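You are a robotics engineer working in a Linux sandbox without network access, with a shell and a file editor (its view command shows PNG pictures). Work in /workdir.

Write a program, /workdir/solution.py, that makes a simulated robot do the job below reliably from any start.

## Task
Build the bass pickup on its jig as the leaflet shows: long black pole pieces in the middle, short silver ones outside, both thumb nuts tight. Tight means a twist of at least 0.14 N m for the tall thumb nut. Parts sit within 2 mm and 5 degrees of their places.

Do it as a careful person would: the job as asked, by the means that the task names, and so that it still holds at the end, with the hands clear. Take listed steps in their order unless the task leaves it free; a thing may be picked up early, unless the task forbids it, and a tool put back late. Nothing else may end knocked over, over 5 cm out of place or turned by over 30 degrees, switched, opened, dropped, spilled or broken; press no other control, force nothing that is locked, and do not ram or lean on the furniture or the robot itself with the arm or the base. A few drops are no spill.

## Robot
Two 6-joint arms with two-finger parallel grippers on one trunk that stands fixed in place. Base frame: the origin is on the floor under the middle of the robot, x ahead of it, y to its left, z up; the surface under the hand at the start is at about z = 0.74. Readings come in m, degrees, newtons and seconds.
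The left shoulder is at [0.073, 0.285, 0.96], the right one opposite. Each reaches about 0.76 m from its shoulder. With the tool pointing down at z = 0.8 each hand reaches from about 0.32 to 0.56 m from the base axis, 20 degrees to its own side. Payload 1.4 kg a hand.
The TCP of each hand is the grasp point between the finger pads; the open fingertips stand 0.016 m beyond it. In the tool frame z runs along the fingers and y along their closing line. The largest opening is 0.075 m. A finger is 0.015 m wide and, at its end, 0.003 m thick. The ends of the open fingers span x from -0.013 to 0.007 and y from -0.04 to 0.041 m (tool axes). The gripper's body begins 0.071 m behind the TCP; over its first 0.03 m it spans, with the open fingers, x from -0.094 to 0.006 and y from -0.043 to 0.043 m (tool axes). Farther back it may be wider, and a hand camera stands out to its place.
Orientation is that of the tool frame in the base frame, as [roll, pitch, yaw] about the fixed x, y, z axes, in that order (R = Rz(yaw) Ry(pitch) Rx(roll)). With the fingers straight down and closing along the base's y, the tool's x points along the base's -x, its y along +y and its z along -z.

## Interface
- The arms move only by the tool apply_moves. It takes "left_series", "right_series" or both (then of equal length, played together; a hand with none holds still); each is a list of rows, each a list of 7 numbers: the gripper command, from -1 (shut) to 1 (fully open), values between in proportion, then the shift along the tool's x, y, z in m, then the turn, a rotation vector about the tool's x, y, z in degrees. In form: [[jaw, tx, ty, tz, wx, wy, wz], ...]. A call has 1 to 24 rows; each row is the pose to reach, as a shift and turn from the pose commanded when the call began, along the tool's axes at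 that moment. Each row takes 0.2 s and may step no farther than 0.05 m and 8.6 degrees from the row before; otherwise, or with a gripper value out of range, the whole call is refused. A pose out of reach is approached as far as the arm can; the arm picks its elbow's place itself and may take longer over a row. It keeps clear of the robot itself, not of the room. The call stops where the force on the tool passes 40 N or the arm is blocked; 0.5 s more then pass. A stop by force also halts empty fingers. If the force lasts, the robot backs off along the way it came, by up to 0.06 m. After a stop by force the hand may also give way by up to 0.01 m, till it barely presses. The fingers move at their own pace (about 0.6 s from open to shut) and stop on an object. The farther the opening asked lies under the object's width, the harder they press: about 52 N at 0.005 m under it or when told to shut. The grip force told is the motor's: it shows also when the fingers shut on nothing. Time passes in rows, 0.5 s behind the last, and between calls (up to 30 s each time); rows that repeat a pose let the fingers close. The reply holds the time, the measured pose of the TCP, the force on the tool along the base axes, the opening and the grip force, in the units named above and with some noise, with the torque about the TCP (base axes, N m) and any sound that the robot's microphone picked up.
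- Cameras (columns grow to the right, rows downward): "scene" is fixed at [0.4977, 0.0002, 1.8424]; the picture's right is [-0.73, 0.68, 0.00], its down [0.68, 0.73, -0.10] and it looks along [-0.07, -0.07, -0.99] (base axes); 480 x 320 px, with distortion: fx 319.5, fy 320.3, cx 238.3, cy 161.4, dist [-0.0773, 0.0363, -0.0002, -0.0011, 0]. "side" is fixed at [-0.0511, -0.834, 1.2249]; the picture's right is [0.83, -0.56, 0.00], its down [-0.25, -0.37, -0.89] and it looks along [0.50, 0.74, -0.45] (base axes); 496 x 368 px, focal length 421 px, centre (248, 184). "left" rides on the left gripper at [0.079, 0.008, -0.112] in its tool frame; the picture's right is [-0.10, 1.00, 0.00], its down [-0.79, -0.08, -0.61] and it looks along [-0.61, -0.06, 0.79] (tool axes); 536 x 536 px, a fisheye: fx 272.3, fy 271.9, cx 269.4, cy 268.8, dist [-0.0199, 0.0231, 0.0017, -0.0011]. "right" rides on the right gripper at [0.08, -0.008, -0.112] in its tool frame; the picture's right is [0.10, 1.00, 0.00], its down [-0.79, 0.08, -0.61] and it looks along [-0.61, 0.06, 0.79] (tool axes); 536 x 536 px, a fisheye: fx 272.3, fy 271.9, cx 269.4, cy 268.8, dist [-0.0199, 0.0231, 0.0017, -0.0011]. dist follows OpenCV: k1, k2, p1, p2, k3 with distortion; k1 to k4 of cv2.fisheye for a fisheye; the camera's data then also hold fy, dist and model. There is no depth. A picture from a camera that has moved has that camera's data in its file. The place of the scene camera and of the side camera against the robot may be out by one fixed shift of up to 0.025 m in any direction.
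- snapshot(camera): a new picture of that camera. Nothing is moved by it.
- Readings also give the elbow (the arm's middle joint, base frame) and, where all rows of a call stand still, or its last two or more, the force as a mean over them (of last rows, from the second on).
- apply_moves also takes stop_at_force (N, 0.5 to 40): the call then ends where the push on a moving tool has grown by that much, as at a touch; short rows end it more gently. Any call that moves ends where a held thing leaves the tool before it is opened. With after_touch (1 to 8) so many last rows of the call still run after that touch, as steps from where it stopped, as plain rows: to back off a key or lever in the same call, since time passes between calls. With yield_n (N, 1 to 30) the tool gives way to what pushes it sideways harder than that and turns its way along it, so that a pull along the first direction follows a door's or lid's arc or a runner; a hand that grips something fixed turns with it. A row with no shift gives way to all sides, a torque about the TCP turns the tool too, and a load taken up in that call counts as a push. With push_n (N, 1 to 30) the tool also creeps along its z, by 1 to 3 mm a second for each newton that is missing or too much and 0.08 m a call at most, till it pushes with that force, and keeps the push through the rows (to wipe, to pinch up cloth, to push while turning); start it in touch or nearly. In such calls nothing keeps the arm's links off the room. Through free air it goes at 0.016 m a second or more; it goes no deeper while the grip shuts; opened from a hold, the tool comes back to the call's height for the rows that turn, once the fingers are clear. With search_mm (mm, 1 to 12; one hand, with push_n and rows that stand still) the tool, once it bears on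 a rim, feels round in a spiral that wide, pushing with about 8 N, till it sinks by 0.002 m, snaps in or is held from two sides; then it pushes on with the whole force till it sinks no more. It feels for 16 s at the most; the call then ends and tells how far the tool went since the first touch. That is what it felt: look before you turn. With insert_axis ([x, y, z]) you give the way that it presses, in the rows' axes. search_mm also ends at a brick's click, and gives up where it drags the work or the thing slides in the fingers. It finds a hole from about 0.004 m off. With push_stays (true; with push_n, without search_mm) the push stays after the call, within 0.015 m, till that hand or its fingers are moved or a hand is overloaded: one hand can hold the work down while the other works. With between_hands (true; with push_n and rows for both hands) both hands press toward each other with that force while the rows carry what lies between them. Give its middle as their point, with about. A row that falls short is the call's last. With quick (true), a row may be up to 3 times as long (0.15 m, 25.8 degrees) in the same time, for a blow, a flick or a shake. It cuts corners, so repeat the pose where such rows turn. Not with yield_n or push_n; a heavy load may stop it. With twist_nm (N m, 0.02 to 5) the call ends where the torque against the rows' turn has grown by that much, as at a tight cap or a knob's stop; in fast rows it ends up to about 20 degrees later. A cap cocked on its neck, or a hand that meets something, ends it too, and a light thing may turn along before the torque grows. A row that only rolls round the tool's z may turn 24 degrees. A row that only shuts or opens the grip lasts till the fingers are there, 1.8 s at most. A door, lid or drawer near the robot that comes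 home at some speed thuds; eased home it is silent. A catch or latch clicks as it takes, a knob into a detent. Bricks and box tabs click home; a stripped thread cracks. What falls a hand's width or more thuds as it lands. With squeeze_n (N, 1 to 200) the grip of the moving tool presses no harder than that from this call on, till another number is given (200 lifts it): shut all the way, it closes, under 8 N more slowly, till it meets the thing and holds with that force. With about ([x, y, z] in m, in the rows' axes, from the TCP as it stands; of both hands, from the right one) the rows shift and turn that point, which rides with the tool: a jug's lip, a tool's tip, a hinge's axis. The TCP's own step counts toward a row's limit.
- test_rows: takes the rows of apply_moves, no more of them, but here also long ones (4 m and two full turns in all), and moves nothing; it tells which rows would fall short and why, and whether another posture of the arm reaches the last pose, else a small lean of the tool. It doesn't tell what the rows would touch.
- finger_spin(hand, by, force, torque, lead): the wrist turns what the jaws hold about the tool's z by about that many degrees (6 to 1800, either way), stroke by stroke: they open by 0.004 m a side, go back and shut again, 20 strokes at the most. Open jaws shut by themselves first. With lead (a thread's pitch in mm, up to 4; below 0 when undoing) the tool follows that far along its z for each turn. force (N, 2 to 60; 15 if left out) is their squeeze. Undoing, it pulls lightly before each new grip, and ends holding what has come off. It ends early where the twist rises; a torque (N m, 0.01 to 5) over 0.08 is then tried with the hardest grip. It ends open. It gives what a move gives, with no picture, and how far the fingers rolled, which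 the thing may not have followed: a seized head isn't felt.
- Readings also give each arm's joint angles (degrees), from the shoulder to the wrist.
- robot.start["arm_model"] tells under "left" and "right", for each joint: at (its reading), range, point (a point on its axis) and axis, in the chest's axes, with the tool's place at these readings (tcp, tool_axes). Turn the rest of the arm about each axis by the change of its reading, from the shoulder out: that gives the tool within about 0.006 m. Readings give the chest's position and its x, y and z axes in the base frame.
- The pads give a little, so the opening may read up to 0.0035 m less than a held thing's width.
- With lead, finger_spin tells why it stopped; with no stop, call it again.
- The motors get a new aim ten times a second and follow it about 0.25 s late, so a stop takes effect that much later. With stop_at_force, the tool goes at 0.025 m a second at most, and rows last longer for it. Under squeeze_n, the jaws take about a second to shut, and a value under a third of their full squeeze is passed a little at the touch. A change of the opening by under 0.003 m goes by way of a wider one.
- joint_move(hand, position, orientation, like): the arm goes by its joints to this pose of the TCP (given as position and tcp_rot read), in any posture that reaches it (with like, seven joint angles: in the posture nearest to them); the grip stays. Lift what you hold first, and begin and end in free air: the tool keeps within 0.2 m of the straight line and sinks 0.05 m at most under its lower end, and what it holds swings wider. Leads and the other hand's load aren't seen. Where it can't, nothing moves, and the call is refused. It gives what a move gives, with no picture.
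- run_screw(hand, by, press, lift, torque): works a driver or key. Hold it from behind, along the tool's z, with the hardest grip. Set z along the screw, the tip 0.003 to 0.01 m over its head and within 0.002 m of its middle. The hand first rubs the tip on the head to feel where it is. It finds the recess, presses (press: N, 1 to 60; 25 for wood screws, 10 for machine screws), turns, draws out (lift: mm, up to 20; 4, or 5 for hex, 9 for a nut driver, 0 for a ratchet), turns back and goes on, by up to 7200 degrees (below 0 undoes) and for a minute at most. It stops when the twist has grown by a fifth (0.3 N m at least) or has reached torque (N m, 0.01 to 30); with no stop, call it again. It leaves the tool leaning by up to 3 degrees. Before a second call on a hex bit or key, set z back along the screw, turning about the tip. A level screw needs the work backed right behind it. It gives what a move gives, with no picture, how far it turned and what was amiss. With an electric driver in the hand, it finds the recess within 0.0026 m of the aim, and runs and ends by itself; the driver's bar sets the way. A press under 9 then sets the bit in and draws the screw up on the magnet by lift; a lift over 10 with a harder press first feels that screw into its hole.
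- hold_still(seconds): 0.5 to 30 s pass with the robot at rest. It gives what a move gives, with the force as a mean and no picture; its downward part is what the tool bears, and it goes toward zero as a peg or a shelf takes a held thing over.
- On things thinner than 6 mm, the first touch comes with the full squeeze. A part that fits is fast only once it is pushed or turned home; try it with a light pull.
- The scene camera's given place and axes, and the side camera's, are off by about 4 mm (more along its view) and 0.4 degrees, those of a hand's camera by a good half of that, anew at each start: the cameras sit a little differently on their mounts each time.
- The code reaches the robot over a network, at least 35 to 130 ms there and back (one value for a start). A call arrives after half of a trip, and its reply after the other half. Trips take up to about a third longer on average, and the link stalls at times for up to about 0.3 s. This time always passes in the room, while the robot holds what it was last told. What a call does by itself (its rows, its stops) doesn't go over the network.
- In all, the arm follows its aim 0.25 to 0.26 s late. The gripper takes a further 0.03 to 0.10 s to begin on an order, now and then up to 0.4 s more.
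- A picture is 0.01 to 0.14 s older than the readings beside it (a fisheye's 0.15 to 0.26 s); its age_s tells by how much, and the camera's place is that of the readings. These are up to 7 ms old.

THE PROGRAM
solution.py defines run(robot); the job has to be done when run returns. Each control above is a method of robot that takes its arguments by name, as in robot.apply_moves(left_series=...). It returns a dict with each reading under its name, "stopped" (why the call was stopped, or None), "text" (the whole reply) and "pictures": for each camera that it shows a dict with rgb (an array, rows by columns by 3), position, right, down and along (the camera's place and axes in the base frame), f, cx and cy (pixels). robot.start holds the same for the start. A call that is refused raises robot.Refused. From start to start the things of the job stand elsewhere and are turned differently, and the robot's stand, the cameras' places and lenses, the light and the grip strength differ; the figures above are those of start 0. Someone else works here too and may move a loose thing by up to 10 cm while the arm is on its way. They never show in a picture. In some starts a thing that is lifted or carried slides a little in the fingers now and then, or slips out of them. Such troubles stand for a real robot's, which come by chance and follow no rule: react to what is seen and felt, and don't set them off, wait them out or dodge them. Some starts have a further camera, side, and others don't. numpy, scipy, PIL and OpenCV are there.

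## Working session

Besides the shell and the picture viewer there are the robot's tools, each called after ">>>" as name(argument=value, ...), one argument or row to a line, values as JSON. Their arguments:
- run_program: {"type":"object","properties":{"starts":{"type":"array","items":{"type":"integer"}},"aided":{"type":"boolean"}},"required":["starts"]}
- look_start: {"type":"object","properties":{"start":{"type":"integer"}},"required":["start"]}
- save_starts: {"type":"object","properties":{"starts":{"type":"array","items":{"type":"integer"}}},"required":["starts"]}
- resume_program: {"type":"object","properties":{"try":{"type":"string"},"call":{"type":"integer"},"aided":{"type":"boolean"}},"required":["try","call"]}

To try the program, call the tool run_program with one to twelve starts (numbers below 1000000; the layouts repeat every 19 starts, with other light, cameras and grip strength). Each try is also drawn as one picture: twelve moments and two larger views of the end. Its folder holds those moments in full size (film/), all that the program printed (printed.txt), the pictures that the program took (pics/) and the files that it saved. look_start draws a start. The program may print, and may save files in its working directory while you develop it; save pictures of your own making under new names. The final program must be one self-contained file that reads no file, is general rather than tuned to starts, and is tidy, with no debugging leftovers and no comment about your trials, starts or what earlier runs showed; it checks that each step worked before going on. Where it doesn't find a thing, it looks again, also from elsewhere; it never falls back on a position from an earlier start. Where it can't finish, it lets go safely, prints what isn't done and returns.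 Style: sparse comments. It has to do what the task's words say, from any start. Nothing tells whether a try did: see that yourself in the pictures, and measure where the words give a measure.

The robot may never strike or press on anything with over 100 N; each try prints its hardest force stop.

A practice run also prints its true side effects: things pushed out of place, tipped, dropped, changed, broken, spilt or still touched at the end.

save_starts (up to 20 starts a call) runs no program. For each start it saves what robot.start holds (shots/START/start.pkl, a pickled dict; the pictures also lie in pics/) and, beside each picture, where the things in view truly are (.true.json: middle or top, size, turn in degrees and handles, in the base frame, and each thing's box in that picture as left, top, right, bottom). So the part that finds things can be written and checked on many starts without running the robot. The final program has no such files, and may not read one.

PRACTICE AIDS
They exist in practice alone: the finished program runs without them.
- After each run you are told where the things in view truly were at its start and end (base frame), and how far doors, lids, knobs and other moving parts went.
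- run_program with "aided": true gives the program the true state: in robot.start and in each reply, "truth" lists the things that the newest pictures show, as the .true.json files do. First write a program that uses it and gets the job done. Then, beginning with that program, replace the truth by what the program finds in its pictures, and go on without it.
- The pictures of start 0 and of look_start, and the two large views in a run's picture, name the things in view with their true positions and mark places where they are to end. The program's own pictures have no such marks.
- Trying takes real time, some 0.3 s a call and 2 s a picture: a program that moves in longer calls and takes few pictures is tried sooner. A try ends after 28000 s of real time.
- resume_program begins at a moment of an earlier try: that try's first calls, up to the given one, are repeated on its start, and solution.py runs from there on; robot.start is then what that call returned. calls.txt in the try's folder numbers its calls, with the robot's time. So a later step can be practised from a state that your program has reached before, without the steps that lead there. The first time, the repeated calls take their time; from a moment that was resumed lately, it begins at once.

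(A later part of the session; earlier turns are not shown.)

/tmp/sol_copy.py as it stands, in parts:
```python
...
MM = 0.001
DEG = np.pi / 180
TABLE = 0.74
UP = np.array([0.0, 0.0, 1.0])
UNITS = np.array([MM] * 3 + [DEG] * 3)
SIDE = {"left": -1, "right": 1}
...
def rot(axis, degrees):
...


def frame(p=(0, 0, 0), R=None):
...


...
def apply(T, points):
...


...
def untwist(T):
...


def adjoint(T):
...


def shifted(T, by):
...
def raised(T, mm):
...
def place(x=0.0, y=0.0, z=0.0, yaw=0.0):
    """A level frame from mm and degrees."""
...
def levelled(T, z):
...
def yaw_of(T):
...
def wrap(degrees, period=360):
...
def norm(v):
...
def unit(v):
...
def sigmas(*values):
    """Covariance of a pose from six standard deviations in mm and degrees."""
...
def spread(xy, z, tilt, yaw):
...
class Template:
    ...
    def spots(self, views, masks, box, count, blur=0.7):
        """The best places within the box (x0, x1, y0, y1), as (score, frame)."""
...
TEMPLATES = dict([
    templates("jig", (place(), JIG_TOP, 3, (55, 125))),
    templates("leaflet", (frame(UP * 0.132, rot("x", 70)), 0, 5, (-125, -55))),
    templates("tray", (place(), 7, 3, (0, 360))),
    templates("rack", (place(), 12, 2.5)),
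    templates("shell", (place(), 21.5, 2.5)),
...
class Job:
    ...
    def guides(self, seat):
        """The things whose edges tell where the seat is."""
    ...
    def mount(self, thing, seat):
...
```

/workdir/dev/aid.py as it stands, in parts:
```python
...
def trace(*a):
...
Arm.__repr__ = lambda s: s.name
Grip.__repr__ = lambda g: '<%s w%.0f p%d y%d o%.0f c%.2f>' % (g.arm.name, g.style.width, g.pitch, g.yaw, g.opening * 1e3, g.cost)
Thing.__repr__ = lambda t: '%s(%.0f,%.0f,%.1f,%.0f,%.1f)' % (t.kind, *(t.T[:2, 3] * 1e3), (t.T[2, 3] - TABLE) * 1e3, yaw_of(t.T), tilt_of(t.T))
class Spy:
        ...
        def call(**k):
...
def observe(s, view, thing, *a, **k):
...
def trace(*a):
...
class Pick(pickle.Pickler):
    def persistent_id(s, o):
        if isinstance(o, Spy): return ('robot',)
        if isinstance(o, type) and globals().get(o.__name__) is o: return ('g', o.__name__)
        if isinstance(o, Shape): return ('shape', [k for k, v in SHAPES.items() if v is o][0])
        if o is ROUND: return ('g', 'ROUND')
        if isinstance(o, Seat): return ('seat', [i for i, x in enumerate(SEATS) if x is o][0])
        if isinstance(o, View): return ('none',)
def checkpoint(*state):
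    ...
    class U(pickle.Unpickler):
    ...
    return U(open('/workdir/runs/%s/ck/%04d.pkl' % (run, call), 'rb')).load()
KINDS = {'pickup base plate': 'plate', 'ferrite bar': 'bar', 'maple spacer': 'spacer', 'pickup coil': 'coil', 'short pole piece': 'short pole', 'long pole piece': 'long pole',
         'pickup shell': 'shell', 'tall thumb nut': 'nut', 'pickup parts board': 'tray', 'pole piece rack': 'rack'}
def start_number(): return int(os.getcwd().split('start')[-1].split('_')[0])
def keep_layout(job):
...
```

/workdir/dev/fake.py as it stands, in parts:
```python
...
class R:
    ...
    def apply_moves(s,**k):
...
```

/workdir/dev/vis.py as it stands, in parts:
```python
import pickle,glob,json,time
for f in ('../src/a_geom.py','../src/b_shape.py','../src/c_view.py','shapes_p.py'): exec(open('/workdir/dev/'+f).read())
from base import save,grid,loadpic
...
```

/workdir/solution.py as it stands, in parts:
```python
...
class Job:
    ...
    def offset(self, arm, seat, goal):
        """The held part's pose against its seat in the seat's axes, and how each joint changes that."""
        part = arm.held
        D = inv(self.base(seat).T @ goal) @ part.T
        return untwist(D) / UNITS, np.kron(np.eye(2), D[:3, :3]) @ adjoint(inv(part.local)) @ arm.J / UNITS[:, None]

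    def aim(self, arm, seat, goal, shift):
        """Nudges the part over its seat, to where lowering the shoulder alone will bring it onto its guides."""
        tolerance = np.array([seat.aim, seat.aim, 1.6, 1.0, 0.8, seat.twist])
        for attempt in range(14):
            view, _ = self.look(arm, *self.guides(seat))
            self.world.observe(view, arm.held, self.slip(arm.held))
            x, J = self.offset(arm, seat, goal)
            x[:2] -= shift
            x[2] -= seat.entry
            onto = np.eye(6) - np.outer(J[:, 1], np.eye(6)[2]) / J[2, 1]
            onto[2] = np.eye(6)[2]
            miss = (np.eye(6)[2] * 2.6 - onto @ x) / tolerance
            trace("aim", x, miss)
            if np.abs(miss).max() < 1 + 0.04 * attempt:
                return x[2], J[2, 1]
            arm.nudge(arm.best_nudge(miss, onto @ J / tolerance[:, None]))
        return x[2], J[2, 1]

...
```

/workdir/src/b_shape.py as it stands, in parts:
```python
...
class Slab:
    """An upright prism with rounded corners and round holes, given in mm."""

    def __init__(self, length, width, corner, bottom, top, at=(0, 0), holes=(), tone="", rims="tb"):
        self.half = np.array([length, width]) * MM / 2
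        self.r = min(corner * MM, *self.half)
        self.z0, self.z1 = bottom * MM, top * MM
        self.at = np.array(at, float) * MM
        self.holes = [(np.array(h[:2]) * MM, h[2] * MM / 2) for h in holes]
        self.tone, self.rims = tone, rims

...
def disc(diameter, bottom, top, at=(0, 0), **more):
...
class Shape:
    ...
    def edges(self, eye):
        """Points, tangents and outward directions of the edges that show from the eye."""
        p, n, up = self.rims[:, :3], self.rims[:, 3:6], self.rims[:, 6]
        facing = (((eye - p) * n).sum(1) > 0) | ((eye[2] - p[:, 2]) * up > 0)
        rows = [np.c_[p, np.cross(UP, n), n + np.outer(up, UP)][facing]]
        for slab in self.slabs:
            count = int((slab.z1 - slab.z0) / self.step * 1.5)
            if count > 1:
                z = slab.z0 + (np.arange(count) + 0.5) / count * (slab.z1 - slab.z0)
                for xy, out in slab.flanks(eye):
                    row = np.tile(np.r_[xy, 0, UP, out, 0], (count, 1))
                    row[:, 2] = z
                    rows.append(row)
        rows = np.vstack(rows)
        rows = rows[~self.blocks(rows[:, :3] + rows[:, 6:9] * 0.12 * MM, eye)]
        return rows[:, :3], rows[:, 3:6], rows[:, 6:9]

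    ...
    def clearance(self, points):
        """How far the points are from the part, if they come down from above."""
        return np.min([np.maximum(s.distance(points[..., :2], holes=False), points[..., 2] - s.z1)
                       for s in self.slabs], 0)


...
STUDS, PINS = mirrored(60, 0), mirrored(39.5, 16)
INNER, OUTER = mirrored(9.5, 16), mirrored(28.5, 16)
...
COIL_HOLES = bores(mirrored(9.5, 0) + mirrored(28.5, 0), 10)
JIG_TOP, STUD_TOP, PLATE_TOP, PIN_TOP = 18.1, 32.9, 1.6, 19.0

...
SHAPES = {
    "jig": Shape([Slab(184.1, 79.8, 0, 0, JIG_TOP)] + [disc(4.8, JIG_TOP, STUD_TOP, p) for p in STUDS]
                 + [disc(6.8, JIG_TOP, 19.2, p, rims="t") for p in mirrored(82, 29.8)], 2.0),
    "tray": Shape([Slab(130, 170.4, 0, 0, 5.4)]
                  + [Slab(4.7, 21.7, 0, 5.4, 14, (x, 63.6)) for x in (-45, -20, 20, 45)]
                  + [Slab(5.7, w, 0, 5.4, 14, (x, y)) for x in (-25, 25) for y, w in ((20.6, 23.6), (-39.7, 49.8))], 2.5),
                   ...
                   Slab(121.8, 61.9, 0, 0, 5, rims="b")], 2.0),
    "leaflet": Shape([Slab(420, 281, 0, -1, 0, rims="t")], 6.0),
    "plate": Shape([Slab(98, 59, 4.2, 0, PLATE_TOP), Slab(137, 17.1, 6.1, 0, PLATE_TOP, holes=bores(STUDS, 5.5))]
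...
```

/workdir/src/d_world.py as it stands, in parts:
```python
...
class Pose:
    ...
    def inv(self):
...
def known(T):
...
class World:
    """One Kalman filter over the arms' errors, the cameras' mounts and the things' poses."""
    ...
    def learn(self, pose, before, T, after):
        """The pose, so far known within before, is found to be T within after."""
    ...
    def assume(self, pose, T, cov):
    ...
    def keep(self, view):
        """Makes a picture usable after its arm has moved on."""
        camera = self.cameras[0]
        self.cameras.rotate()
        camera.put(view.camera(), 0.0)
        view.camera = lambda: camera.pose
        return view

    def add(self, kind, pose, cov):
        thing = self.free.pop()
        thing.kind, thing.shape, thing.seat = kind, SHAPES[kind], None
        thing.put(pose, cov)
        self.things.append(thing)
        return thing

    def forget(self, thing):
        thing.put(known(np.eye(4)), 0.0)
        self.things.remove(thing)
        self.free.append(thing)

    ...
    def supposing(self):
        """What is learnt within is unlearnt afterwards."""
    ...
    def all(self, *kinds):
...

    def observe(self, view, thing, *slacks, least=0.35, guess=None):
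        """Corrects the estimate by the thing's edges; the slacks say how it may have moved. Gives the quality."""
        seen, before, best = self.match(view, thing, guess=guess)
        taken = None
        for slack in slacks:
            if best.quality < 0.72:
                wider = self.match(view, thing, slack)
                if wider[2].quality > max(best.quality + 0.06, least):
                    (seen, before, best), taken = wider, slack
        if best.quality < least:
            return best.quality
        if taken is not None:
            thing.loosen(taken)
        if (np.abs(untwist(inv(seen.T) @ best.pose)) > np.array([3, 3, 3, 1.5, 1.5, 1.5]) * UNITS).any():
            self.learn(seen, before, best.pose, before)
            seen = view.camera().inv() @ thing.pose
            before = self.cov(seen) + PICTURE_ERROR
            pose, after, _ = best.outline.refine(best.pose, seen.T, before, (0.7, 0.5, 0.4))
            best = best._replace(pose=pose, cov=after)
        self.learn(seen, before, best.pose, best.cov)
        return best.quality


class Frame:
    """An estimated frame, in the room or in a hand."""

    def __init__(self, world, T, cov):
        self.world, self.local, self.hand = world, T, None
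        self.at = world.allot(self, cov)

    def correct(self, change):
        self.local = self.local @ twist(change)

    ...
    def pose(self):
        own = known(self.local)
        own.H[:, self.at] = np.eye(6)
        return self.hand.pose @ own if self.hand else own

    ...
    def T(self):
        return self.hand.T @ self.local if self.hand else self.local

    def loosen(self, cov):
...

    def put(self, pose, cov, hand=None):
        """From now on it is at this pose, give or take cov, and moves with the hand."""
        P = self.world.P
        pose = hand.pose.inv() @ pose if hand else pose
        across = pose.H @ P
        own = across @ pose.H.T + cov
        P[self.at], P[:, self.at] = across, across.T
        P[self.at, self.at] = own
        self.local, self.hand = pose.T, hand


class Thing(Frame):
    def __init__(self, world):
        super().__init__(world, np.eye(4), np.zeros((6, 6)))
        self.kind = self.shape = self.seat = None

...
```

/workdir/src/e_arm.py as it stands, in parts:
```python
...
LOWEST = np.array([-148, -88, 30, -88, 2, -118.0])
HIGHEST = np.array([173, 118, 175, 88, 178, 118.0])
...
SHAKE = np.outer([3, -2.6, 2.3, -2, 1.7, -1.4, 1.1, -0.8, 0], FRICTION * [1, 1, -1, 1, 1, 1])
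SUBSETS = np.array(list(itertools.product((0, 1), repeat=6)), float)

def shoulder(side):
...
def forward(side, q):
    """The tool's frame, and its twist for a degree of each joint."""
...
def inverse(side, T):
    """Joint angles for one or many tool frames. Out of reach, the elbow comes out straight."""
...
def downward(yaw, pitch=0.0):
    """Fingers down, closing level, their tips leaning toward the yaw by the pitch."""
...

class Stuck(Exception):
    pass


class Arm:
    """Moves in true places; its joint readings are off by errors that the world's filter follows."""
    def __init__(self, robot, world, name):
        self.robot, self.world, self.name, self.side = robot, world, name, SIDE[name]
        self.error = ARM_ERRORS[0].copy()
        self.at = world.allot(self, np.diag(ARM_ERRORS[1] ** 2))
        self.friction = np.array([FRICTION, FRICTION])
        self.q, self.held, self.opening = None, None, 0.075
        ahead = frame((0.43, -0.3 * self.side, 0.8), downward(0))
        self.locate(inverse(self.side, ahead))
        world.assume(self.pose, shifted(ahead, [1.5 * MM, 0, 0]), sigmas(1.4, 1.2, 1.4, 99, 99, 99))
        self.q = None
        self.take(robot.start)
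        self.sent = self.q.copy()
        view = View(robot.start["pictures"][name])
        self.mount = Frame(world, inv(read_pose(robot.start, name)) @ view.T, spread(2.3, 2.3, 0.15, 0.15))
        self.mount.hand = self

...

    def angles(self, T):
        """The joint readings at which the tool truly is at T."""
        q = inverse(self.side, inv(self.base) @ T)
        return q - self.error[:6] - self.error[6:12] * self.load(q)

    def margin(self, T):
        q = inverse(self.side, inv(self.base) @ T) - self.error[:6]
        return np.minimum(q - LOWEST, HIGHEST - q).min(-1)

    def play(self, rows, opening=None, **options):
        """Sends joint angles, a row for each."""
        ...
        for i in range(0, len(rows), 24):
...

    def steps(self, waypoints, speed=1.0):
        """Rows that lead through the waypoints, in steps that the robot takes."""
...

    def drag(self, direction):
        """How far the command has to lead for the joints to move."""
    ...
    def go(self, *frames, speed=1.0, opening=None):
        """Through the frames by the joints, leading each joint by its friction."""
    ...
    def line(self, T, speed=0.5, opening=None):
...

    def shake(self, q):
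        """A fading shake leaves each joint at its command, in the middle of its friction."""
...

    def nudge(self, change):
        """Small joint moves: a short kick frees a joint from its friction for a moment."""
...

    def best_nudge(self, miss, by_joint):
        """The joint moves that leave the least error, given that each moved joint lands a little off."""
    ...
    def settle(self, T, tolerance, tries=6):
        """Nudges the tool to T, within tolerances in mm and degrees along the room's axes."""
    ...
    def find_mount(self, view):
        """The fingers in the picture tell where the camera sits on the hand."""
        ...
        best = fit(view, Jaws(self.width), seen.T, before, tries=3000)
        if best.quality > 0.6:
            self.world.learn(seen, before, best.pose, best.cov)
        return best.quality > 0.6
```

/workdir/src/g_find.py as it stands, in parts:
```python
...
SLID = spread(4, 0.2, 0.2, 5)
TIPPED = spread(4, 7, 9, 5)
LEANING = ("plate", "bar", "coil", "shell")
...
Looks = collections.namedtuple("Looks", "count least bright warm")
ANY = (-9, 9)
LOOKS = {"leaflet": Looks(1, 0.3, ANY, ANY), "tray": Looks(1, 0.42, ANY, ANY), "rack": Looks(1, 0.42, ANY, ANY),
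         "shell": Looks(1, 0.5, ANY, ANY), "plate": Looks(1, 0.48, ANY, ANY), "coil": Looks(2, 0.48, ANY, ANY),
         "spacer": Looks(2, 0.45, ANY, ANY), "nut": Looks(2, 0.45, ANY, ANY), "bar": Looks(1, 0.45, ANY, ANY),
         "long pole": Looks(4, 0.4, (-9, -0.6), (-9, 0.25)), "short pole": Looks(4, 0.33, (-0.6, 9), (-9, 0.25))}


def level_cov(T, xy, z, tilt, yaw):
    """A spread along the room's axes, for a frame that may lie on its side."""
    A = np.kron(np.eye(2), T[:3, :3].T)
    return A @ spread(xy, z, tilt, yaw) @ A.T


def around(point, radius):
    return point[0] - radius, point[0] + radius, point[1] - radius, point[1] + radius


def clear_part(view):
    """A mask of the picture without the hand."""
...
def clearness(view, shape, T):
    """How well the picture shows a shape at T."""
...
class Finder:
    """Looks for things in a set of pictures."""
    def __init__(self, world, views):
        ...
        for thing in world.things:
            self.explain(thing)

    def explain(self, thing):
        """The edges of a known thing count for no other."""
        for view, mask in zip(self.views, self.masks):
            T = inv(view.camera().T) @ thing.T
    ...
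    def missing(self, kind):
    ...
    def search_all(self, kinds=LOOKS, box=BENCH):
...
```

View /workdir/v/a.png

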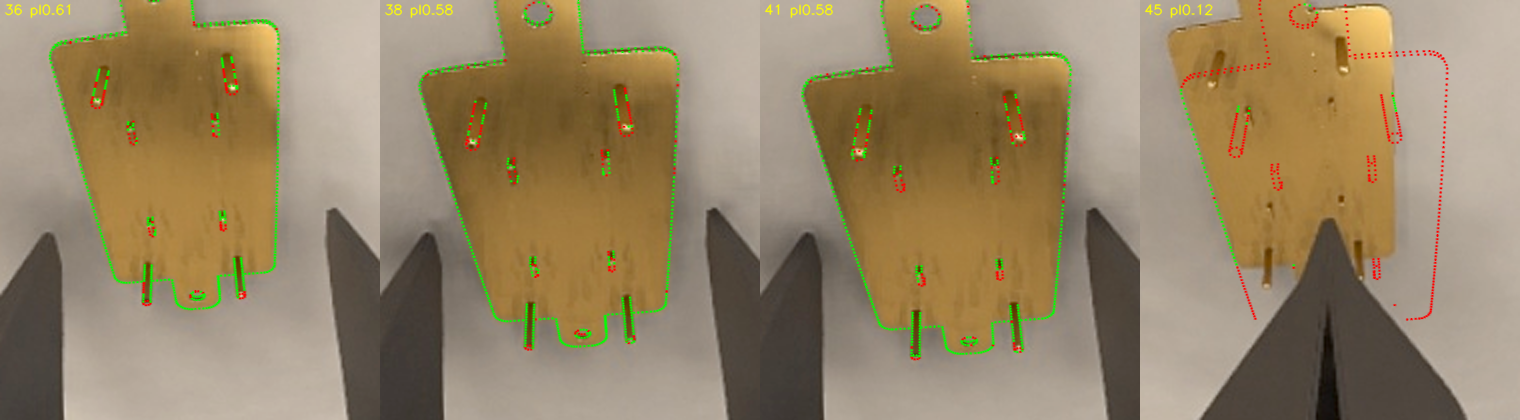

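```bash
cd /workdir; grep "found bar" /tmp/sa.txt | sed -n 6p; python3 - <<'E'
p='src/b_shape.py';s=open(p).read()
s=s.replace("JIG_TOP, STUD_TOP, PLATE_TOP, PIN_TOP = 18.1, 32.9, 1.6, 19.0","JIG_TOP, STUD_TOP, PLATE_TOP, PIN_TOP = 20.0, 34.8, 1.6, 19.0")
s=s.replace("Slab(184.1, 79.8, 0, 0, JIG_TOP)","Slab(184.1, 79.8, 0, 2, JIG_TOP)").replace("disc(6.8, JIG_TOP, 19.2, p","disc(6.8, JIG_TOP, 21.1, p")
s=s.replace('Slab(420, 281, 0, -1, 0, rims="t")','Slab(420, 281, 0, -60, 0, rims="t", flanked=False)')
s=s.replace('holes=(), tone="", rims="tb"):','holes=(), rims="tb", flanked=True):').replace('self.tone, self.rims = tone, rims','self.rims, self.flanked = rims, flanked')
s=s.replace("            if count > 1:\n","            if count > 1 and slab.flanked:\n")
s=s.replace('''        """How far the points are from the part, if they come down from above."""
        return np.min([np.maximum(s.distance(points[..., :2], holes=False), points[..., 2] - s.z1)
                       for s in self.slabs], 0)''','''        """How far the points are from the part, if they come down from above."""
        above = np.min([np.maximum(s.distance(points[..., :2], holes=False), points[..., 2] - s.z1) for s in self.slabs], 0)
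        return np.maximum(above, min(s.z0 for s in self.slabs) - 3 * MM - points[..., 2])''')
open(p,'w').write(s)

p='src/d_world.py';s=open(p).read()
s=s.replace('''    def add(self, kind, pose, cov):
        thing = self.free.pop()
        thing.kind, thing.shape, thing.seat = kind, SHAPES[kind], None
        thing.put(pose, cov)
''','''    def add(self, kind, pose, cov, parent=None):
        thing = self.free.pop()
        thing.kind, thing.shape, thing.seat, thing.fresh = kind, SHAPES[kind], None, False
        thing.put(pose, cov, parent)
''')
s=s.replace('''    def forget(self, thing):
''','''    def forget(self, thing):
        for child in [t for t in self.things if t.parent is thing]:
            self.forget(child)
''')
s=s.replace("self.world, self.local, self.hand = world, T, None","self.world, self.local, self.parent = world, T, None")
s=s.replace("self.hand.pose @ own if self.hand else own","self.parent.pose @ own if self.parent else own").replace("self.hand.T @ self.local if self.hand else self.local","self.parent.T @ self.local if self.parent else self.local")
s=s.replace("def put(self, pose, cov, hand=None):","def put(self, pose, cov, parent=None):").replace("and moves with the hand.","and moves with its parent.").replace("hand.pose.inv() @ pose if hand else pose","parent.pose.inv() @ pose if parent else pose").replace("self.local, self.hand = pose.T, hand","self.local, self.parent = pose.T, parent")
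s=s.replace("An estimated frame, in the room or in a hand.","An estimated frame: in the room, in a hand or on another thing.")
s=s.replace("self.kind = self.shape = self.seat = None","self.kind = self.shape = self.seat = self.fresh = None")
s=s.replace("def observe(self, view, thing, *slacks, least=0.35, guess=None):","def observe(self, view, thing, *slacks, least=0.35, gain=0.06, guess=None):").replace("max(best.quality + 0.06, least)","max(best.quality + gain, least)")
open(p,'w').write(s)

p='src/e_arm.py';s=open(p).read()
s=s.replace("self.mount.hand = self","self.mount.parent = self")
i=s.index('SHAKE =');j=s.index('SUBSETS =');s=s[:i]+s[j:]
i=s.index('    def shake');j=s.index('    def nudge');s=s[:i]+s[j:]
s=s.replace('''class Stuck(Exception):
    pass
''','''class Mishap(Exception):
    """A step went wrong and is to be tried again."""
''')
s=s.replace("self.q, self.held, self.opening = None, None, 0.075","self.q, self.held, self.hold, self.opening, self.mounted = None, None, None, 0.075, False")
i=s.index('    def play(');j=s.index('    def steps(')
s=s[:i]+'''    def call(self, series, **options):
        reply = self.robot.apply_moves(**{self.name + "_series": series}, **options)
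        self.take(reply)
        if reply["stopped"]:
            self.sent = self.q.copy()
        return reply["stopped"]

    def send(self, rows, opening=None, **options):
        """Sends joint angles, a row for each. Gives the reason if the robot stopped."""
        self.opening = self.opening if opening is None else opening
        rows = np.clip(rows, LOWEST - [0, 0, 12, 0, 0, 0], HIGHEST)
        way = [self.sent]
        for q in rows:
            x = untwist(inv(forward(self.side, way[-1])[0]) @ forward(self.side, q)[0])
            size = max(norm(x[:3]) / 0.048, norm(x[3:]) / (8.4 * DEG))
            way += [q] if size < 1 else list(np.linspace(way[-1], q, int(np.abs(q - way[-1]).max() / 1.5) + 3)[1:])
        for i in range(1, len(way), 24):
            back = inv(forward(self.side, self.sent)[0])
            moves = [untwist(back @ forward(self.side, q)[0]) / np.array([1] * 3 + [DEG] * 3) for q in way[i:i + 24]]
            self.sent = way[i + len(moves) - 1]
            stopped = self.call([[self.jaw(), *map(float, move)] for move in moves], **options)
            if stopped:
                return stopped

    def jaw(self):
        return float(np.clip(self.opening / 0.0375 - 1, -1, 1))

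    def play(self, rows, opening=None, **options):
        stopped = self.send(rows, opening, **options)
        if stopped:
            raise Mishap(stopped.split(";")[0])

    def feel(self):
        """The robot's own spiral search for a hole, straight down."""
        self.call([[self.jaw(), 0, 0, 0, 0, 0, 0]] * 2, push_n=4, search_mm=3, insert_axis=[float(v) for v in -self.T[2, :3]])
        self.sent = self.q.copy()

'''+s[j:]
s=s.replace('''        if best.quality > 0.6:
            self.world.learn(seen, before, best.pose, best.cov)
        return best.quality > 0.6''','''        self.mounted = best.quality > 0.6
        if self.mounted:
            self.world.learn(seen, before, best.pose, best.cov)''')
open(p,'w').write(s)

p='src/g_find.py';s=open(p).read()
i=s.index('LOOKS = {');j=s.index('def level_cov')
s=s[:i]+'''LOOKS = {"leaflet": Looks(1, 0.3, ANY, ANY),
         "tray": Looks(1, 0.42, (-1.2, -0.15), (0.08, 9)),
         "rack": Looks(1, 0.42, (-1.2, -0.15), (0.08, 9)),
         "shell": Looks(1, 0.5, (-0.55, 9), (-0.15, 0.55)),
         "plate": Looks(1, 0.46, ANY, ANY),
         "coil": Looks(2, 0.46, (-9, -0.3), (-0.2, 0.4)),
         "spacer": Looks(2, 0.44, (-0.15, 9), (0.0, 0.65)),
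         "nut": Looks(2, 0.45, ANY, (0.15, 9)),
         "bar": Looks(1, 0.45, (-0.8, -0.1), (-0.15, 0.1)),
         "long pole": Looks(4, 0.38, (-9, -0.4), (-9, 0.25)),
         "short pole": Looks(4, 0.33, (-0.4, 9), (-9, 0.2))}
HOLDERS = {"spacer": "tray", "long pole": "rack", "short pole": "rack"}


'''+s[j:]
s=s.replace('''            self.explain(thing)
            trace("  found"''','''            self.explain(thing)
            for holder in self.world.all(HOLDERS.get(kind)):
                if holder.shape.slabs[0].distance(apply(inv(holder.T), thing.centre)[:2], holes=False) < 0:
                    thing.put(thing.pose, 0.0, holder)
            trace("  found"''')
open(p,'w').write(s)
E
cat > src/f_plan.py <<'E'


# ---------------------------------------------------------------- grips

FINGERTIPS = np.array([(x, 0, 15.5) for x in (6.5, -1)]) * MM
TRAVEL = 0.845
ROUND = ("long pole", "short pole", "nut")
ALL_ROUND = range(0, 360, 30)

# Where the fingers take a part, which ways they may close there, its width there, how high over its underside
# the fingertips stay, and how poor the grip is. A rough grip serves only to move the part on the table.
Style = collections.namedtuple("Style", "at yaws width tip cost")
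ROUGH, IN_HOLES = 1.5, 4.0
STYLES = {
    "plate": [Style((39.5, 0), (0, 180), 34.5, 5.5, 0)] + [Style((39.5, y), ALL_ROUND, 2.5, 6, ROUGH) for y in (16, -16)],
    "spacer": [Style((0, 0), (0,), 8, 0.8, 0), Style((0, 0), (90,), 48, 0.8, 1)],
    "bar": [Style((0, 0), (0,), 21, 1, 0), Style((22, 0), (0, 180), 21, 1, ROUGH), Style((0, 0), (90,), 69, 1, 2)],
    "coil": [Style((0, 0), (0,), 20.7, 1.5, 0), Style((26, 0), (0, 180), 20.7, 1.5, ROUGH),
             Style((0, 0), (90,), 47, 9, IN_HOLES)],
    "long pole": [Style((0, 0), (0,), 9.5, 16.5, 0)],
    "short pole": [Style((0, 0), (0,), 9.5, 14.5, 0)],
    "shell": [Style((0, 0), (0,), 59.1, 7, 0), Style((30, 0), (0, 180), 59.1, 4, ROUGH),
              Style((0, 16), (90, 270), 46.6, 18, IN_HOLES)],
    "nut": [Style((0, 0), (0,), 20, 20.5, 0)],
}
Hold = collections.namedtuple("Hold", "style pad G")
Grip = collections.namedtuple("Grip", "cost arm hold like opening")
Way = collections.namedtuple("Way", "cost take put")


def holds(kind):
    """The ways to hold a part; G is the tool in the part's frame, pad is the point of the tool that pinches."""
    pad = np.array([0.5 if kind in ROUND or kind == "plate" else 2.5, 0, 12]) * MM
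    for style, pitch in itertools.product(STYLES[kind], range(-50, 66, 5)):
        for yaw in style.yaws:
            R = downward(yaw, pitch)
            rise = ((pad - FINGERTIPS) @ R[2]).max()
            yield Hold(style, pad, frame(np.array([*style.at, style.tip]) * MM + UP * rise - R @ pad, R))


def likenesses(kind):
    """The turns after which a part looks the same."""
    turns = [place(yaw=yaw) for yaw in range(0, 360, 15 if kind in ROUND else 180)]
    flip = frame(2 * SHAPES[kind].middle, rot("x", 180))
    return np.array(turns + [flip @ T for T in turns if "pole" in kind])


def off_table(tools):
    """The tool frames, lifted where the fingertips would touch the table, and by how much."""
    lift = np.maximum(0, TABLE + 0.7 * MM - tools[..., 2, 3] - (tools[..., 2, :3] @ FINGERTIPS.T).min(-1))
    tools = tools.copy()
    tools[..., 2, 3] += lift
    return tools, lift


def hand_points(opening):
    """Points on the hand in the tool frame, and the room that each needs."""
    points = []
    for z, back, thick in ((15.5, -1, 2.6), (12, -5.5, 3.2), (8, -11, 3.9), (3, -15.5, 4.8), (-4, -22, 6), (-12, -29, 7.4),
                           (-26, -42, 13.5), (-42, -57, 20), (-56, -70, 27)):
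        for share, side in itertools.product(np.linspace(0, 1, 3 if z > 5 else 6), (1, -1)):
            for y in (0, thick + (2.6 - thick) * share * 0.7):
                points.append((6.5 + (back - 6.5) * share, side * (opening / 2 + y), z, max(0, 4 - z) * 0.08))
    points += [(x, y, z, 6) for x in np.linspace(-94, 6, 6) for y in np.linspace(-47, 47, 6) for z in (-60, -100)]
    points += [(x, y, -112, 6) for x in (25, 45) for y in (-12, 12)] + [(80, y, -112, 20) for y in (-8, 8)]
    points = np.array(points) * MM
    return points[:, :3], points[:, 3]


OPEN_HAND = hand_points(75)[0]


def room_for(points, need, things):
    """The least clearance, in mm, of points in the room from things given as (shape, frame)."""
    room = 0.03
    for shape, T in things:
        local = apply(inv(T), points)
        near = np.linalg.norm(local - shape.middle, axis=1) < shape.radius + 0.04
        if near.any():
            room = min(room, (shape.clearance(local[near]) - need[near]).min())
    return room / MM


def effort(arm, tools):
    """How ill the tool frames suit the arm; infinite where it can't come down to them."""
    tools, lift = off_table(tools)
    high = tools.copy()
    high[..., 2, 3] += 0.03
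    margin = np.minimum(arm.margin(tools), arm.margin(high))
    pitch, roll = np.arcsin(np.clip(-tools[..., 2, 0], -1, 1)) / DEG, np.arcsin(np.clip(tools[..., 2, 1], -1, 1)) / DEG
    cost = (np.maximum(0, 18 - margin) / 12) ** 2 + ((pitch - 8) / 35) ** 2 + (roll / 25) ** 2
    return np.where((margin > 1) & (lift < 3 * MM) & (tools[..., 2, 2] < -0.35), cost, np.inf)


class Planner:
    """Finds grips that take one part from place to place."""

    def __init__(self, world, arms, thing):
        self.arms, self.kind, self.shape = arms, thing.kind, thing.shape
        self.others = [(t.shape, t.T) for t in world.things if t is not thing]
        self.holds, self.likes = list(holds(thing.kind)), likenesses(thing.kind)
        self.G = self.likes @ np.array([hold.G for hold in self.holds])[:, None]
        self.costs = np.array([hold.style.cost for hold in self.holds])

    def efforts(self, arm, T, seated):
        cost = effort(arm, T @ self.G)
        if seated:
            cost[self.costs >= ROUGH] = np.inf
            if self.kind == "nut":
                cost = np.max([np.roll(cost, k, 1) for k in range(7)], 0)
        return cost

    def grip(self, arm, h, T, efforts, seated=False):
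        """The best grip with this hold that has room, or None."""
        hold, best = self.holds[h], None
        in_holes = hold.style.cost == IN_HOLES
        for k in np.argsort(efforts):
            if efforts[k] >= (best.cost if best else np.inf):
                break
            tool = off_table(T @ self.G[h, k])[0]
            for gap in (3.7,) if in_holes else (2.5,) if seated else (7, 4.5, 3):
                opening = min(hold.style.width + 2 * gap, 75)
                points, need = hand_points(opening)
                points = apply(tool, points)
                room = min(room_for(points + UP * 1.5 * MM, need, self.others),
                           room_for(points, need, [(self.shape, T)] * (not in_holes)) + 2,
                           (points[:, 2] - TABLE - need).min() / MM + 3.3)
                cost = efforts[k] + (max(0, 4 - room) / 2.5) ** 2 + (0 if seated else (7 - gap) / 5)
                if room > 0.8 and (not best or cost < best.cost):
                    best = Grip(cost, arm, hold, self.likes[k], opening * MM)
                if room >= 4:
                    break
        return best

    def grips(self, T, seated, count):
        """Some of the best grips at T."""
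        found = []
        for arm in self.arms:
            efforts = self.efforts(arm, T, seated)
            order = [h for h in np.argsort(efforts.min(1) + self.costs) if efforts[h].min() < np.inf]
            found += itertools.islice(filter(None, (self.grip(arm, h, T, efforts[h], seated) for h in order)), count)
        return found

    def direct(self, T, goal, seated=True):
        """The best way from T to the goal without letting go, or None."""
        options, best = [], None
        for arm in self.arms:
            here, there = self.efforts(arm, T, False), self.efforts(arm, goal, seated)
            bounds = here.min(1) + there.min(1) + self.costs
            options += [(bounds[h], arm, h, here[h], there[h]) for h in np.flatnonzero(bounds < np.inf)]
        for bound, arm, h, here, there in sorted(options, key=lambda option: option[0]):
            if best and bound >= best.cost:
                break
            take = self.grip(arm, h, T, here)
            put = take and self.grip(arm, h, goal, there, seated)
            if put and (not best or take.cost + put.cost + self.costs[h] < best.cost):
                best = Way(take.cost + put.cost + self.costs[h], take, put)
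        return best

    def free_places(self):
        """Frames on the table where the part has room."""
        outline = self.shape.rims[::max(1, len(self.shape.rims) // 40), :3]
        places = np.array([frame((x, y, TABLE), rot("z", yaw)) for x in np.arange(0.26, 0.58, 0.025)
                           for y in np.arange(-0.45, 0.48, 0.025) for yaw in range(0, 1 if self.kind in ROUND else 180, 30)])
        points = np.einsum("vij,nj->vni", places[:, :3, :3], outline * [1, 1, 0]) + places[:, None, :3, 3]
        room = np.full(len(places), 0.04)
        for shape, T in self.others:
            near = np.linalg.norm(places[:, :3, 3] - T[:3, 3], axis=1) < shape.radius + self.shape.radius + 0.05
            room[near] = np.minimum(room[near], shape.clearance(apply(inv(T), points[near] + UP * 3 * MM)).min(1, initial=1))
        return places[room > 0.014], (0.04 - room[room > 0.014]) * 40

    def least_effort(self, grips, places):
        costs = [effort(g.arm, places[:, None] @ self.likes @ g.hold.G).min(1) + g.cost + g.hold.style.cost for g in grips]
        return np.min(costs + [np.full(len(places), np.inf)], 0)

    def staged(self, T, goal):
        """A way to a place on the table from which there is a good one to the goal, as (cost, way, place), or None."""
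        places, cost = self.free_places()
        cost = cost + self.least_effort(self.grips(T, False, 5), places) + self.least_effort(self.grips(goal, True, 4), places)
        cost += np.linalg.norm(places[:, :3, 3] - T[:3, 3], axis=1) * 2
        found = []
        for v in np.argsort(cost)[:30]:
            first = cost[v] < np.inf and len(found) < 4 and self.direct(T, places[v], False)
            second = first and self.direct(places[v], goal)
            if second:
                found.append((first.cost + second.cost, first, places[v]))
        return min(found, key=lambda option: option[0], default=None)
E
cat > src/h_job.py <<'E'


# ---------------------------------------------------------------- getting about and looking

# Where the left hand's camera looks at first: the spot (None for the jig), yaw, pitch and distance.
TOUR = [(None, -85, 0, 0.24), (None, 25, 0, 0.25), ((0.64, 0.22), 0, 15, 0.30), ((0.55, 0.5), 30, 0, 0.31),
        ((0.30, 0.36), 20, -20, 0.32), ((0.29, 0.1), -50, -20, 0.31)]
JIG_AREA = (0.33, 0.67, -0.22, 0.27)
SWEEP = [np.array([x, y * sign, TABLE]) for x, sign in ((0.29, 1), (0.47, -1), (0.65, 1)) for y in np.arange(-0.51, 0.52, 0.17)]


class Failure(Exception):
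    """The job can't be finished."""


def bearing(arm, point):
    d = point - shoulder(arm.side)
    return np.arctan2(d[1], d[0]) / DEG


class Bench:
    def __init__(self, robot):
        self.robot, self.world = robot, World()
        self.arms = [Arm(robot, self.world, name) for name in SIDE]
        self.jig, self.doubts, self.emptied = None, [], []

    def over(self, arm, T, height=TRAVEL):
        """A frame above T that the arm reaches, clear of the leaflet."""
        T = shifted(T, UP * max(0, height - T[2, 3]))
        inward = unit((shoulder(arm.side) - T[:3, 3]) * [1, 1, 0])
        nearer = (shifted(T, inward * step) for step in np.arange(0, 0.12, 0.005))
        return next((U for U in nearer if arm.margin(U) > 1 and self.before_leaflet(U)), T)

    def before_leaflet(self, T):
        return all(leaflet.shape.clearance(apply(inv(leaflet.T) @ T, OPEN_HAND)).min() > 0.025
                   for leaflet in self.world.all("leaflet"))

    def travel(self, arm, T, opening=None):
        """Up, across and down to T, once the other hand is out of the way."""
        for other in self.arms:
            if other is not arm and norm(other.T[:3, 3] - self.rest(other)[:3, 3]) > 0.05:
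                self.park(other)
        self.cross(arm, T, opening)

    def cross(self, arm, T, opening=None):
        def high(U):
            hanging = apply(U @ arm.held.local, arm.held.shape.rims[::20, :3]) if arm.held else np.zeros((0, 3))
            lowest = np.vstack([apply(U, OPEN_HAND), hanging])[:, 2].min()
            return self.over(arm, U, max(TRAVEL, U[2, 3] + TABLE + 0.08 - lowest))

        start, end = high(arm.T), high(T)
        between = [arm.base @ forward(arm.side, q)[0] for q in np.linspace(arm.ideal(start), arm.ideal(end), 8)[1:-1]]
        arm.go(start, *map(high, between), end, T, opening=opening)

    def rest(self, arm):
        return frame((0.2, -0.5 * arm.side, 0.95), downward(-50 * arm.side))

    def park(self, arm):
        self.cross(arm, self.rest(arm))

    def aimed(self, arm, point, yaw, pitch, distance, off=0.4):
        """The tool's frame that has the point in the free part of its camera's picture."""
        R = downward(yaw, pitch)
        return frame(point - R @ (arm.mount.local[:3, 3] + distance * np.array([-np.sin(off), 0, np.cos(off)])), R)

    def view_from(self, arm, spot, yaw, pitch, distance):
        for lean in range(pitch, 60, 3):
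            T = self.aimed(arm, np.array([*spot[:2], TABLE]), yaw, lean, distance)
            if arm.margin(T) > 6:
                self.travel(arm, T)
                break
        return arm.view()

    def views_of(self, point, distance, count=2):
        """The steepest pictures of the point that the hands can take, each from another side."""
        options, views, rays = [], [], []
        for arm, swing, pitch, off, more in itertools.product(
                self.arms, range(-100, 101, 25), range(-20, 61, 10), (0.1, 0.35), (0, 0.04, 0.1)):
            T = self.aimed(arm, point, bearing(arm, point) + swing, pitch, distance + more, off)
            if T[2, 3] > TRAVEL - 0.02 and arm.margin(T) > 6:
                ray = unit(apply(T, arm.mount.local[:3, 3]) - point)
                options.append((2 * (1 - ray[2]) + 5 * more, ray, arm, T))
        for _ in range(count):
            options.sort(key=lambda o: o[0] + sum(2 * max(0, 0.45 - norm(o[1] - ray)) for ray in rays)
                         + np.abs(o[2].ideal(o[3]) - o[2].q).max() / 600)
            for _, ray, arm, T in itertools.islice((o for o in options if self.before_leaflet(o[3])), 1):
                self.travel(arm, T, opening=0.075)
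                views.append(self.world.keep(self.with_jig(arm.view())))
                rays.append(ray)
        return views

    def with_jig(self, view):
        if clearness(view, self.jig.shape, self.jig.T) > 0.12:
            self.world.observe(view, self.jig, least=0.45)
        return view

    def find_jig(self, arm):
        for yaw, distance in ((25, 0.36), (60, 0.33), (0, 0.33)):
            view = self.view_from(arm, (0.47, -0.05 * arm.side), yaw * arm.side, 0, distance)
            for _, T in TEMPLATES["jig"][0].spots([view], [clear_part(view)], JIG_AREA, 2, 1.5):
                jig = self.jig or self.world.add("jig", known(T), spread(40, 0.3, 0.05, 8))
                if self.world.observe(view, jig, least=0.45, guess=inv(view.camera().T) @ T) > 0.45:
                    self.jig = jig
                    return view
                if not self.jig:
                    self.world.forget(jig)
        raise Failure("the jig is not to be seen")

    def survey(self):
        for arm in self.arms:
            arm.find_mount(arm.view(self.robot.start["pictures"][arm.name]))
        for arm in self.arms[::-1]:
            self.park(arm)
            if not arm.mounted:
                arm.find_mount(arm.view())
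        views = []
        for arm in self.arms:
            views.append(self.world.keep(self.find_jig(arm)))
            for spot, yaw, pitch, distance in TOUR:
                spot = np.array(spot) * [1, -arm.side] if spot else self.jig.centre
                views.append(self.world.keep(self.with_jig(self.view_from(arm, spot, -yaw * arm.side, pitch, distance))))
        finder = Finder(self.world, views)
        finder.search_all()
        self.doubts = sorted(finder.doubts, key=lambda doubt: -doubt[0])
        for kind in LOOKS:
            for point in self.likely(kind)[:2]:
                if kind != "leaflet" and finder.missing(kind):
                    self.search_at(point, kind)

    def likely(self, kind):
        """Places where a part that is missing may be."""
        holders = [holder.centre for holder in self.world.all(HOLDERS.get(kind))]
        return holders + [point for _, doubted, point in self.doubts if doubted == kind]

    def search_at(self, point, kind):
        self.doubts = [doubt for doubt in self.doubts if doubt[1] != kind or norm(doubt[2] - point) > 0.05]
        before = list(self.world.things)
        finder = Finder(self.world, self.views_of(np.array([*point[:2], TABLE + 0.01]), 0.22))
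        finder.search_all([k for k in LOOKS if k != "leaflet"], around(point, 0.135))
        for thing in self.world.things:
            thing.fresh = thing.fresh or thing not in before

    def loose(self, kind):
        return [thing for thing in self.world.all(kind) if not thing.seat]

    def find(self, kind):
        """The loose parts of a kind; looks until there is one."""
        lost = [point for quality, doubted, point in self.doubts if doubted == kind and quality >= 1]
        places = lost + self.emptied[:1] * (not lost) + self.likely(kind)[:5]
        start = places[0] if places else self.jig.centre
        for point in places + sorted(SWEEP, key=lambda p: norm(p - start)):
            if self.loose(kind):
                break
            self.search_at(point, kind)
        if not self.loose(kind):
            raise Failure("no " + kind + " is to be found")
        return self.loose(kind)

    def lose(self, thing, point):
        """The thing is not where it was thought to be, but may be near the point."""
        self.doubts = [(1.0, t.kind, point) for t in self.world.things if thing in (t, t.parent)] + self.doubts
        self.world.forget(thing)
E
cat > src/i_job.py <<'E'


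# ---------------------------------------------------------------- the job

# Where a part sits on the plate (the plate and the nuts on the jig). Then heights over that, in mm: where it first meets
# its guides, under which it may be let go, and to which it is lowered. Then how well it is aimed, in mm and degrees.
Seat = collections.namedtuple("Seat", "kind T entry free low aim twist")
SEATS = ([Seat("plate", place(z=JIG_TOP), STUD_TOP - JIG_TOP, 5, 0, 0.55, 0.3)]
         + [Seat("spacer", place(x, 0, PLATE_TOP, 90), PIN_TOP - PLATE_TOP, 5, 0, 0.5, 1) for x in (39.5, -39.5)]
         + [Seat("bar", place(z=PLATE_TOP), 4.5, 1.8, 0, 0.45, 0.6)]
         + [Seat("coil", place(0, y, 7.6), PIN_TOP - 7.6, 4, 0, 0.55, 0.5) for y in (-16, 16)]
         + [Seat("long pole", place(*p, PLATE_TOP), 18.6, 11, 4.5, 0.6, 9) for p in INNER]
         + [Seat("short pole", place(*p, PLATE_TOP), 18.6, 12, 6.5, 0.6, 9) for p in OUTER]
         + [Seat("shell", place(z=PLATE_TOP), 17.5, 3.5, 0, 0.6, 0.35)]
         + [Seat("nut", place(*p, JIG_TOP + 5.6), STUD_TOP - JIG_TOP - 5.6, 7.8, 5.5, 0.6, 9) for p in STUDS])
SHOULDER_JOINT = np.eye(6)[1]
THREAD = 0.8
TIGHT = 0.22


class Job(Bench):

    # ---- taking and laying down

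    def look_at(self, arm, thing):
        """A picture of a loose part and of what stands near it. Gives how well the part was seen."""
        view = arm.view()
        for mark in self.world.all("jig", "tray", "rack"):
            if norm(mark.centre - thing.centre) < 0.14:
                quality = self.world.observe(view, mark, *[SLID] * (mark is not self.jig))
                if mark is thing.parent and quality < 0.25 and not thing.fresh:
                    self.lose(mark, mark.centre)
                    raise Mishap("the " + mark.kind + " is not where it was")
        slacks = [] if thing.parent and thing.kind in ROUND else [level_cov(thing.T, 4, 0.2, 0.2, 5)]
        return self.world.observe(view, thing, *slacks, *[TIPPED] * (thing.kind in LEANING), least=0.3, gain=0.1)

    def pick(self, thing, grip):
        arm, hold = grip.arm, grip.hold
        thing.put(thing.pose @ grip.like, 0.0, thing.parent)

        def tool(height):
            return raised(off_table(thing.T @ hold.G)[0], height)

        planned = thing.T
        self.travel(arm, self.over(arm, tool(55), 0), opening=0.075)
        if self.look_at(arm, thing) < 0.3 and not thing.fresh:
            self.lose(thing, thing.centre)
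            raise Mishap("the " + thing.kind + " is not where it was")
        if (np.abs(untwist(inv(planned) @ thing.T)) > 8 * UNITS).any():
            raise Mishap("the " + thing.kind + " has moved")
        arm.line(tool(max(12, (thing.shape.high[2] / MM - hold.style.tip) + 8)), opening=min(grip.opening + 0.012, 0.075))
        self.look_at(arm, thing)
        arm.line(tool(3), speed=0.25, opening=grip.opening)
        self.look_at(arm, thing)
        fine = 1.3 if grip.opening - hold.style.width * MM > 0.008 and thing.kind not in ROUND else 0.8
        arm.settle(tool(0), (fine, fine, 0.8, 0.8, 0.8, 1.0))
        self.look_at(arm, thing)
        self.emptied.append(thing.centre)
        holder, thing.fresh = thing.parent, False
        arm.play([arm.sent] * 5, 0.0)
        trace("width", arm.width * 1e3, untwist(inv(arm.T) @ tool(0)) / UNITS)
        if not self.fits(arm, hold):
            arm.grip(grip.opening)
            arm.line(raised(arm.T, 35), speed=0.3)
            self.lose(thing, thing.centre)
            raise Mishap("the fingers missed the " + thing.kind)
        self.attach(arm, thing, hold)
        arm.line(raised(arm.T, 30), speed=0.2)
        if holder:
            holder.loosen(spread(1.5, 0, 0, 1.5))
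        self.check_held(arm, arm.view())

    @staticmethod
    def fits(arm, hold):
        return max(hold.style.width - 4.5, 0.7) < arm.width / MM < hold.style.width + 3

    def attach(self, arm, thing, hold):
        """The closing fingers have drawn the part to their middle."""
        thing.put(thing.pose, 0.0, arm)
        arm.held, arm.hold = thing, hold
        pinch = hold.G @ frame(hold.pad)
        A = adjoint(pinch)
        thing.loosen(A @ sigmas(0.4, 2, 0.3, 2, 1, 0.1 if thing.kind in ROUND else 2) @ A.T)
        self.world.assume(arm.pose.inv() @ thing.pose @ pinch, frame(hold.pad), sigmas(99, 0.25, 99, 0.5, 99, 0.5))

    def check_held(self, arm, view):
        """Follows the part if it has slid down between the pads or swung about them."""
        thing = arm.held
        if not self.fits(arm, arm.hold):
            raise Mishap("the " + thing.kind + " has left the fingers")
        A = adjoint(inv(thing.local) @ frame(arm.hold.pad))
        slips = sigmas(0.7, 0.1, 0.7, 0.3, 5, 0.3)
        down = arm.T[2, :3] * [1, 0, 1] * 2.5 * MM
        slips[:3, :3] += np.outer(down, down)
        return self.world.observe(view, thing, A @ slips @ A.T, A @ slips @ A.T * 6, least=0.3, gain=0.12)

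    def release(self, arm, opening):
        thing = arm.held
        arm.grip(opening)
        thing.put(thing.pose, spread(0.5, 0.5, 0.5, 0.5))
        arm.held = None
        arm.line(raised(arm.T, 30), speed=0.3)
        return thing

    def lay_down(self, grip, T):
        arm, thing = grip.arm, grip.arm.held
        self.travel(arm, raised(T, 30) @ inv(thing.local))
        self.check_held(arm, self.with_jig(arm.view()))
        arm.line(raised(T, 5) @ inv(thing.local), speed=0.3)
        arm.settle(raised(T, 3) @ inv(thing.local), (3, 3, 2, 1.2, 1.2, 4))
        arm.line(raised(T, -3) @ inv(thing.local), speed=0.15)
        self.release(arm, grip.opening)
        thing.put(known(levelled(thing.T, TABLE)), spread(2.5, 0.2, 0.2, 2))
        self.look_at(arm, thing)

    # ---- setting a part in its seat

    def base(self, seat):
        return self.jig if seat.kind in ("plate", "nut") else self.world.all("plate")[0]

    def look_at_seat(self, arm, seat):
        view = arm.view()
        self.world.observe(view, self.jig)
        kinds = {"bar": "spacer", "coil": "spacer", "nut": "shell"}.get(seat.kind, "coil")
        for thing in self.world.all(kinds, "plate" if seat.kind != "nut" else None):
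            if thing.seat:
                self.world.observe(view, thing)
        if arm.held:
            self.check_held(arm, view)
        return view

    def offset(self, arm, seat, goal):
        """The held part's pose against its seat in the seat's axes, and how each joint changes that."""
        part = arm.held
        D = inv(self.base(seat).T @ goal) @ part.T
        return untwist(D) / UNITS, np.kron(np.eye(2), D[:3, :3]) @ adjoint(inv(part.local)) @ arm.J / UNITS[:, None]

    def aim(self, arm, seat, goal):
        """Nudges the part over its seat, to where lowering the shoulder alone will bring it onto its guides."""
        tolerance = np.array([seat.aim, seat.aim, 1.6, 1.2, 0.9, seat.twist])
        for attempt in range(10):
            self.look_at_seat(arm, seat)
            x, J = self.offset(arm, seat, goal)
            x[2] -= seat.entry
            onto = np.eye(6) - np.outer(J[:, 1], np.eye(6)[2]) / J[2, 1]
            onto[2] = np.eye(6)[2]
            miss = (np.eye(6)[2] * 3.2 - onto @ x) / tolerance
            trace("aim", x, miss)
            if (np.abs(miss) < 1 + np.array([0.1, 0.1, 0.15, 0.2, 0.2, 0.1]) * attempt).all():
                break
            arm.nudge(arm.best_nudge(miss, onto @ J / tolerance[:, None]))

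    def tap(self, arm, seat, goal):
        """Lowers the shoulder. Tells whether the part went onto its guides."""
        x, J = self.offset(arm, seat, goal)
        start = arm.q + SHOULDER_JOINT * arm.friction[0, 1]
        down = start + SHOULDER_JOINT * (x[2] - seat.entry + 4) / -J[2, 1]
        arm.play([*np.linspace(start, down, 4)[1:], down, down])
        if self.offset(arm, seat, goal)[0][2] > seat.entry - 2.2:
            arm.play([down + SHOULDER_JOINT * 0.5] * 3)
        return self.sunk(arm, seat, goal, seat.entry - 1.8)

    def sunk(self, arm, seat, goal, height):
        self.look_at_seat(arm, seat)
        x = self.offset(arm, seat, goal)[0]
        trace("sunk", x, x[2] - height)
        return x[2] + np.abs(x[4]) * DEG * arm.held.shape.high[0] / MM * 0.5 < height

    def insert(self, arm, seat, goal):
        def tool(height):
            return raised(self.base(seat).T @ goal, height) @ inv(arm.held.local)

        self.travel(arm, tool(seat.entry + 22))
        for attempt in range(3):
            self.look_at_seat(arm, seat)
            arm.line(tool(seat.entry + 6), speed=0.25)
            self.aim(arm, seat, goal)
            if not self.tap(arm, seat, goal):
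                arm.feel()
                if not self.sunk(arm, seat, goal, seat.entry - 1.8):
                    arm.line(raised(arm.T, 15), speed=0.2)
                    continue
            for deeper in (1.5, 4, 4):
                arm.line(tool(seat.low - deeper), speed=0.12)
                if self.sunk(arm, seat, goal, seat.free):
                    return
                if deeper > 2:
                    arm.feel()
            arm.line(tool(seat.entry + 15), speed=0.15)
        raise Mishap("the " + seat.kind + " does not go into its seat")

    def sits(self, thing, seat, goal, views):
        """Whether the pictures show the part in its seat rather than near it."""
        base, qualities = self.base(seat), []
        for cov in (spread(0.3, 0.15, 0.2, min(seat.twist, 0.8)), spread(2.5, 4, 4, 3)):
            with self.world.supposing():
                thing.put(base.pose @ goal, cov, base)
                qualities.append(np.mean([self.world.observe(view, thing, least=0.2) for view in views]))
                x = untwist(inv(base.T @ goal) @ thing.T) / UNITS
        trace("sits", thing.kind, np.array(qualities), x)
        return qualities[0] > max(0.27, qualities[1] - 0.1)

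    def confirm(self, arm, thing, seat, goal):
        base = self.base(seat)
        views = [self.look_at_seat(arm, seat)]
        if not self.sits(thing, seat, goal, views):
            views = self.views_of(apply(base.T @ goal, thing.shape.middle), 0.17)
            if not self.sits(thing, seat, goal, views):
                thing.put(base.pose @ goal, spread(3, 5, 6, 4))
                quality = np.mean([self.world.observe(view, thing, spread(8, 8, 15, 15), least=0.3) for view in views])
                thing.fresh = True
                if quality < 0.35:
                    self.lose(thing, thing.centre)
                raise Mishap("the " + seat.kind + " is not in its seat")
        thing.put(base.pose @ goal, spread(0.3, 0.1, 0.1, min(seat.twist, 0.8)), base)
        self.world.observe(views[-1], thing)
        thing.seat = seat

    # ---- the nuts

    def stroke_range(self, arm, seat, hold, now):
        """The yaws about now between which the hand can turn the nut."""
        yaws = now + np.arange(-150, 151, 7.5)
        tools = np.array([[raised(self.jig.T @ seat.T @ place(yaw=yaw), h) @ hold.G for yaw in yaws] for h in (0, 8)])
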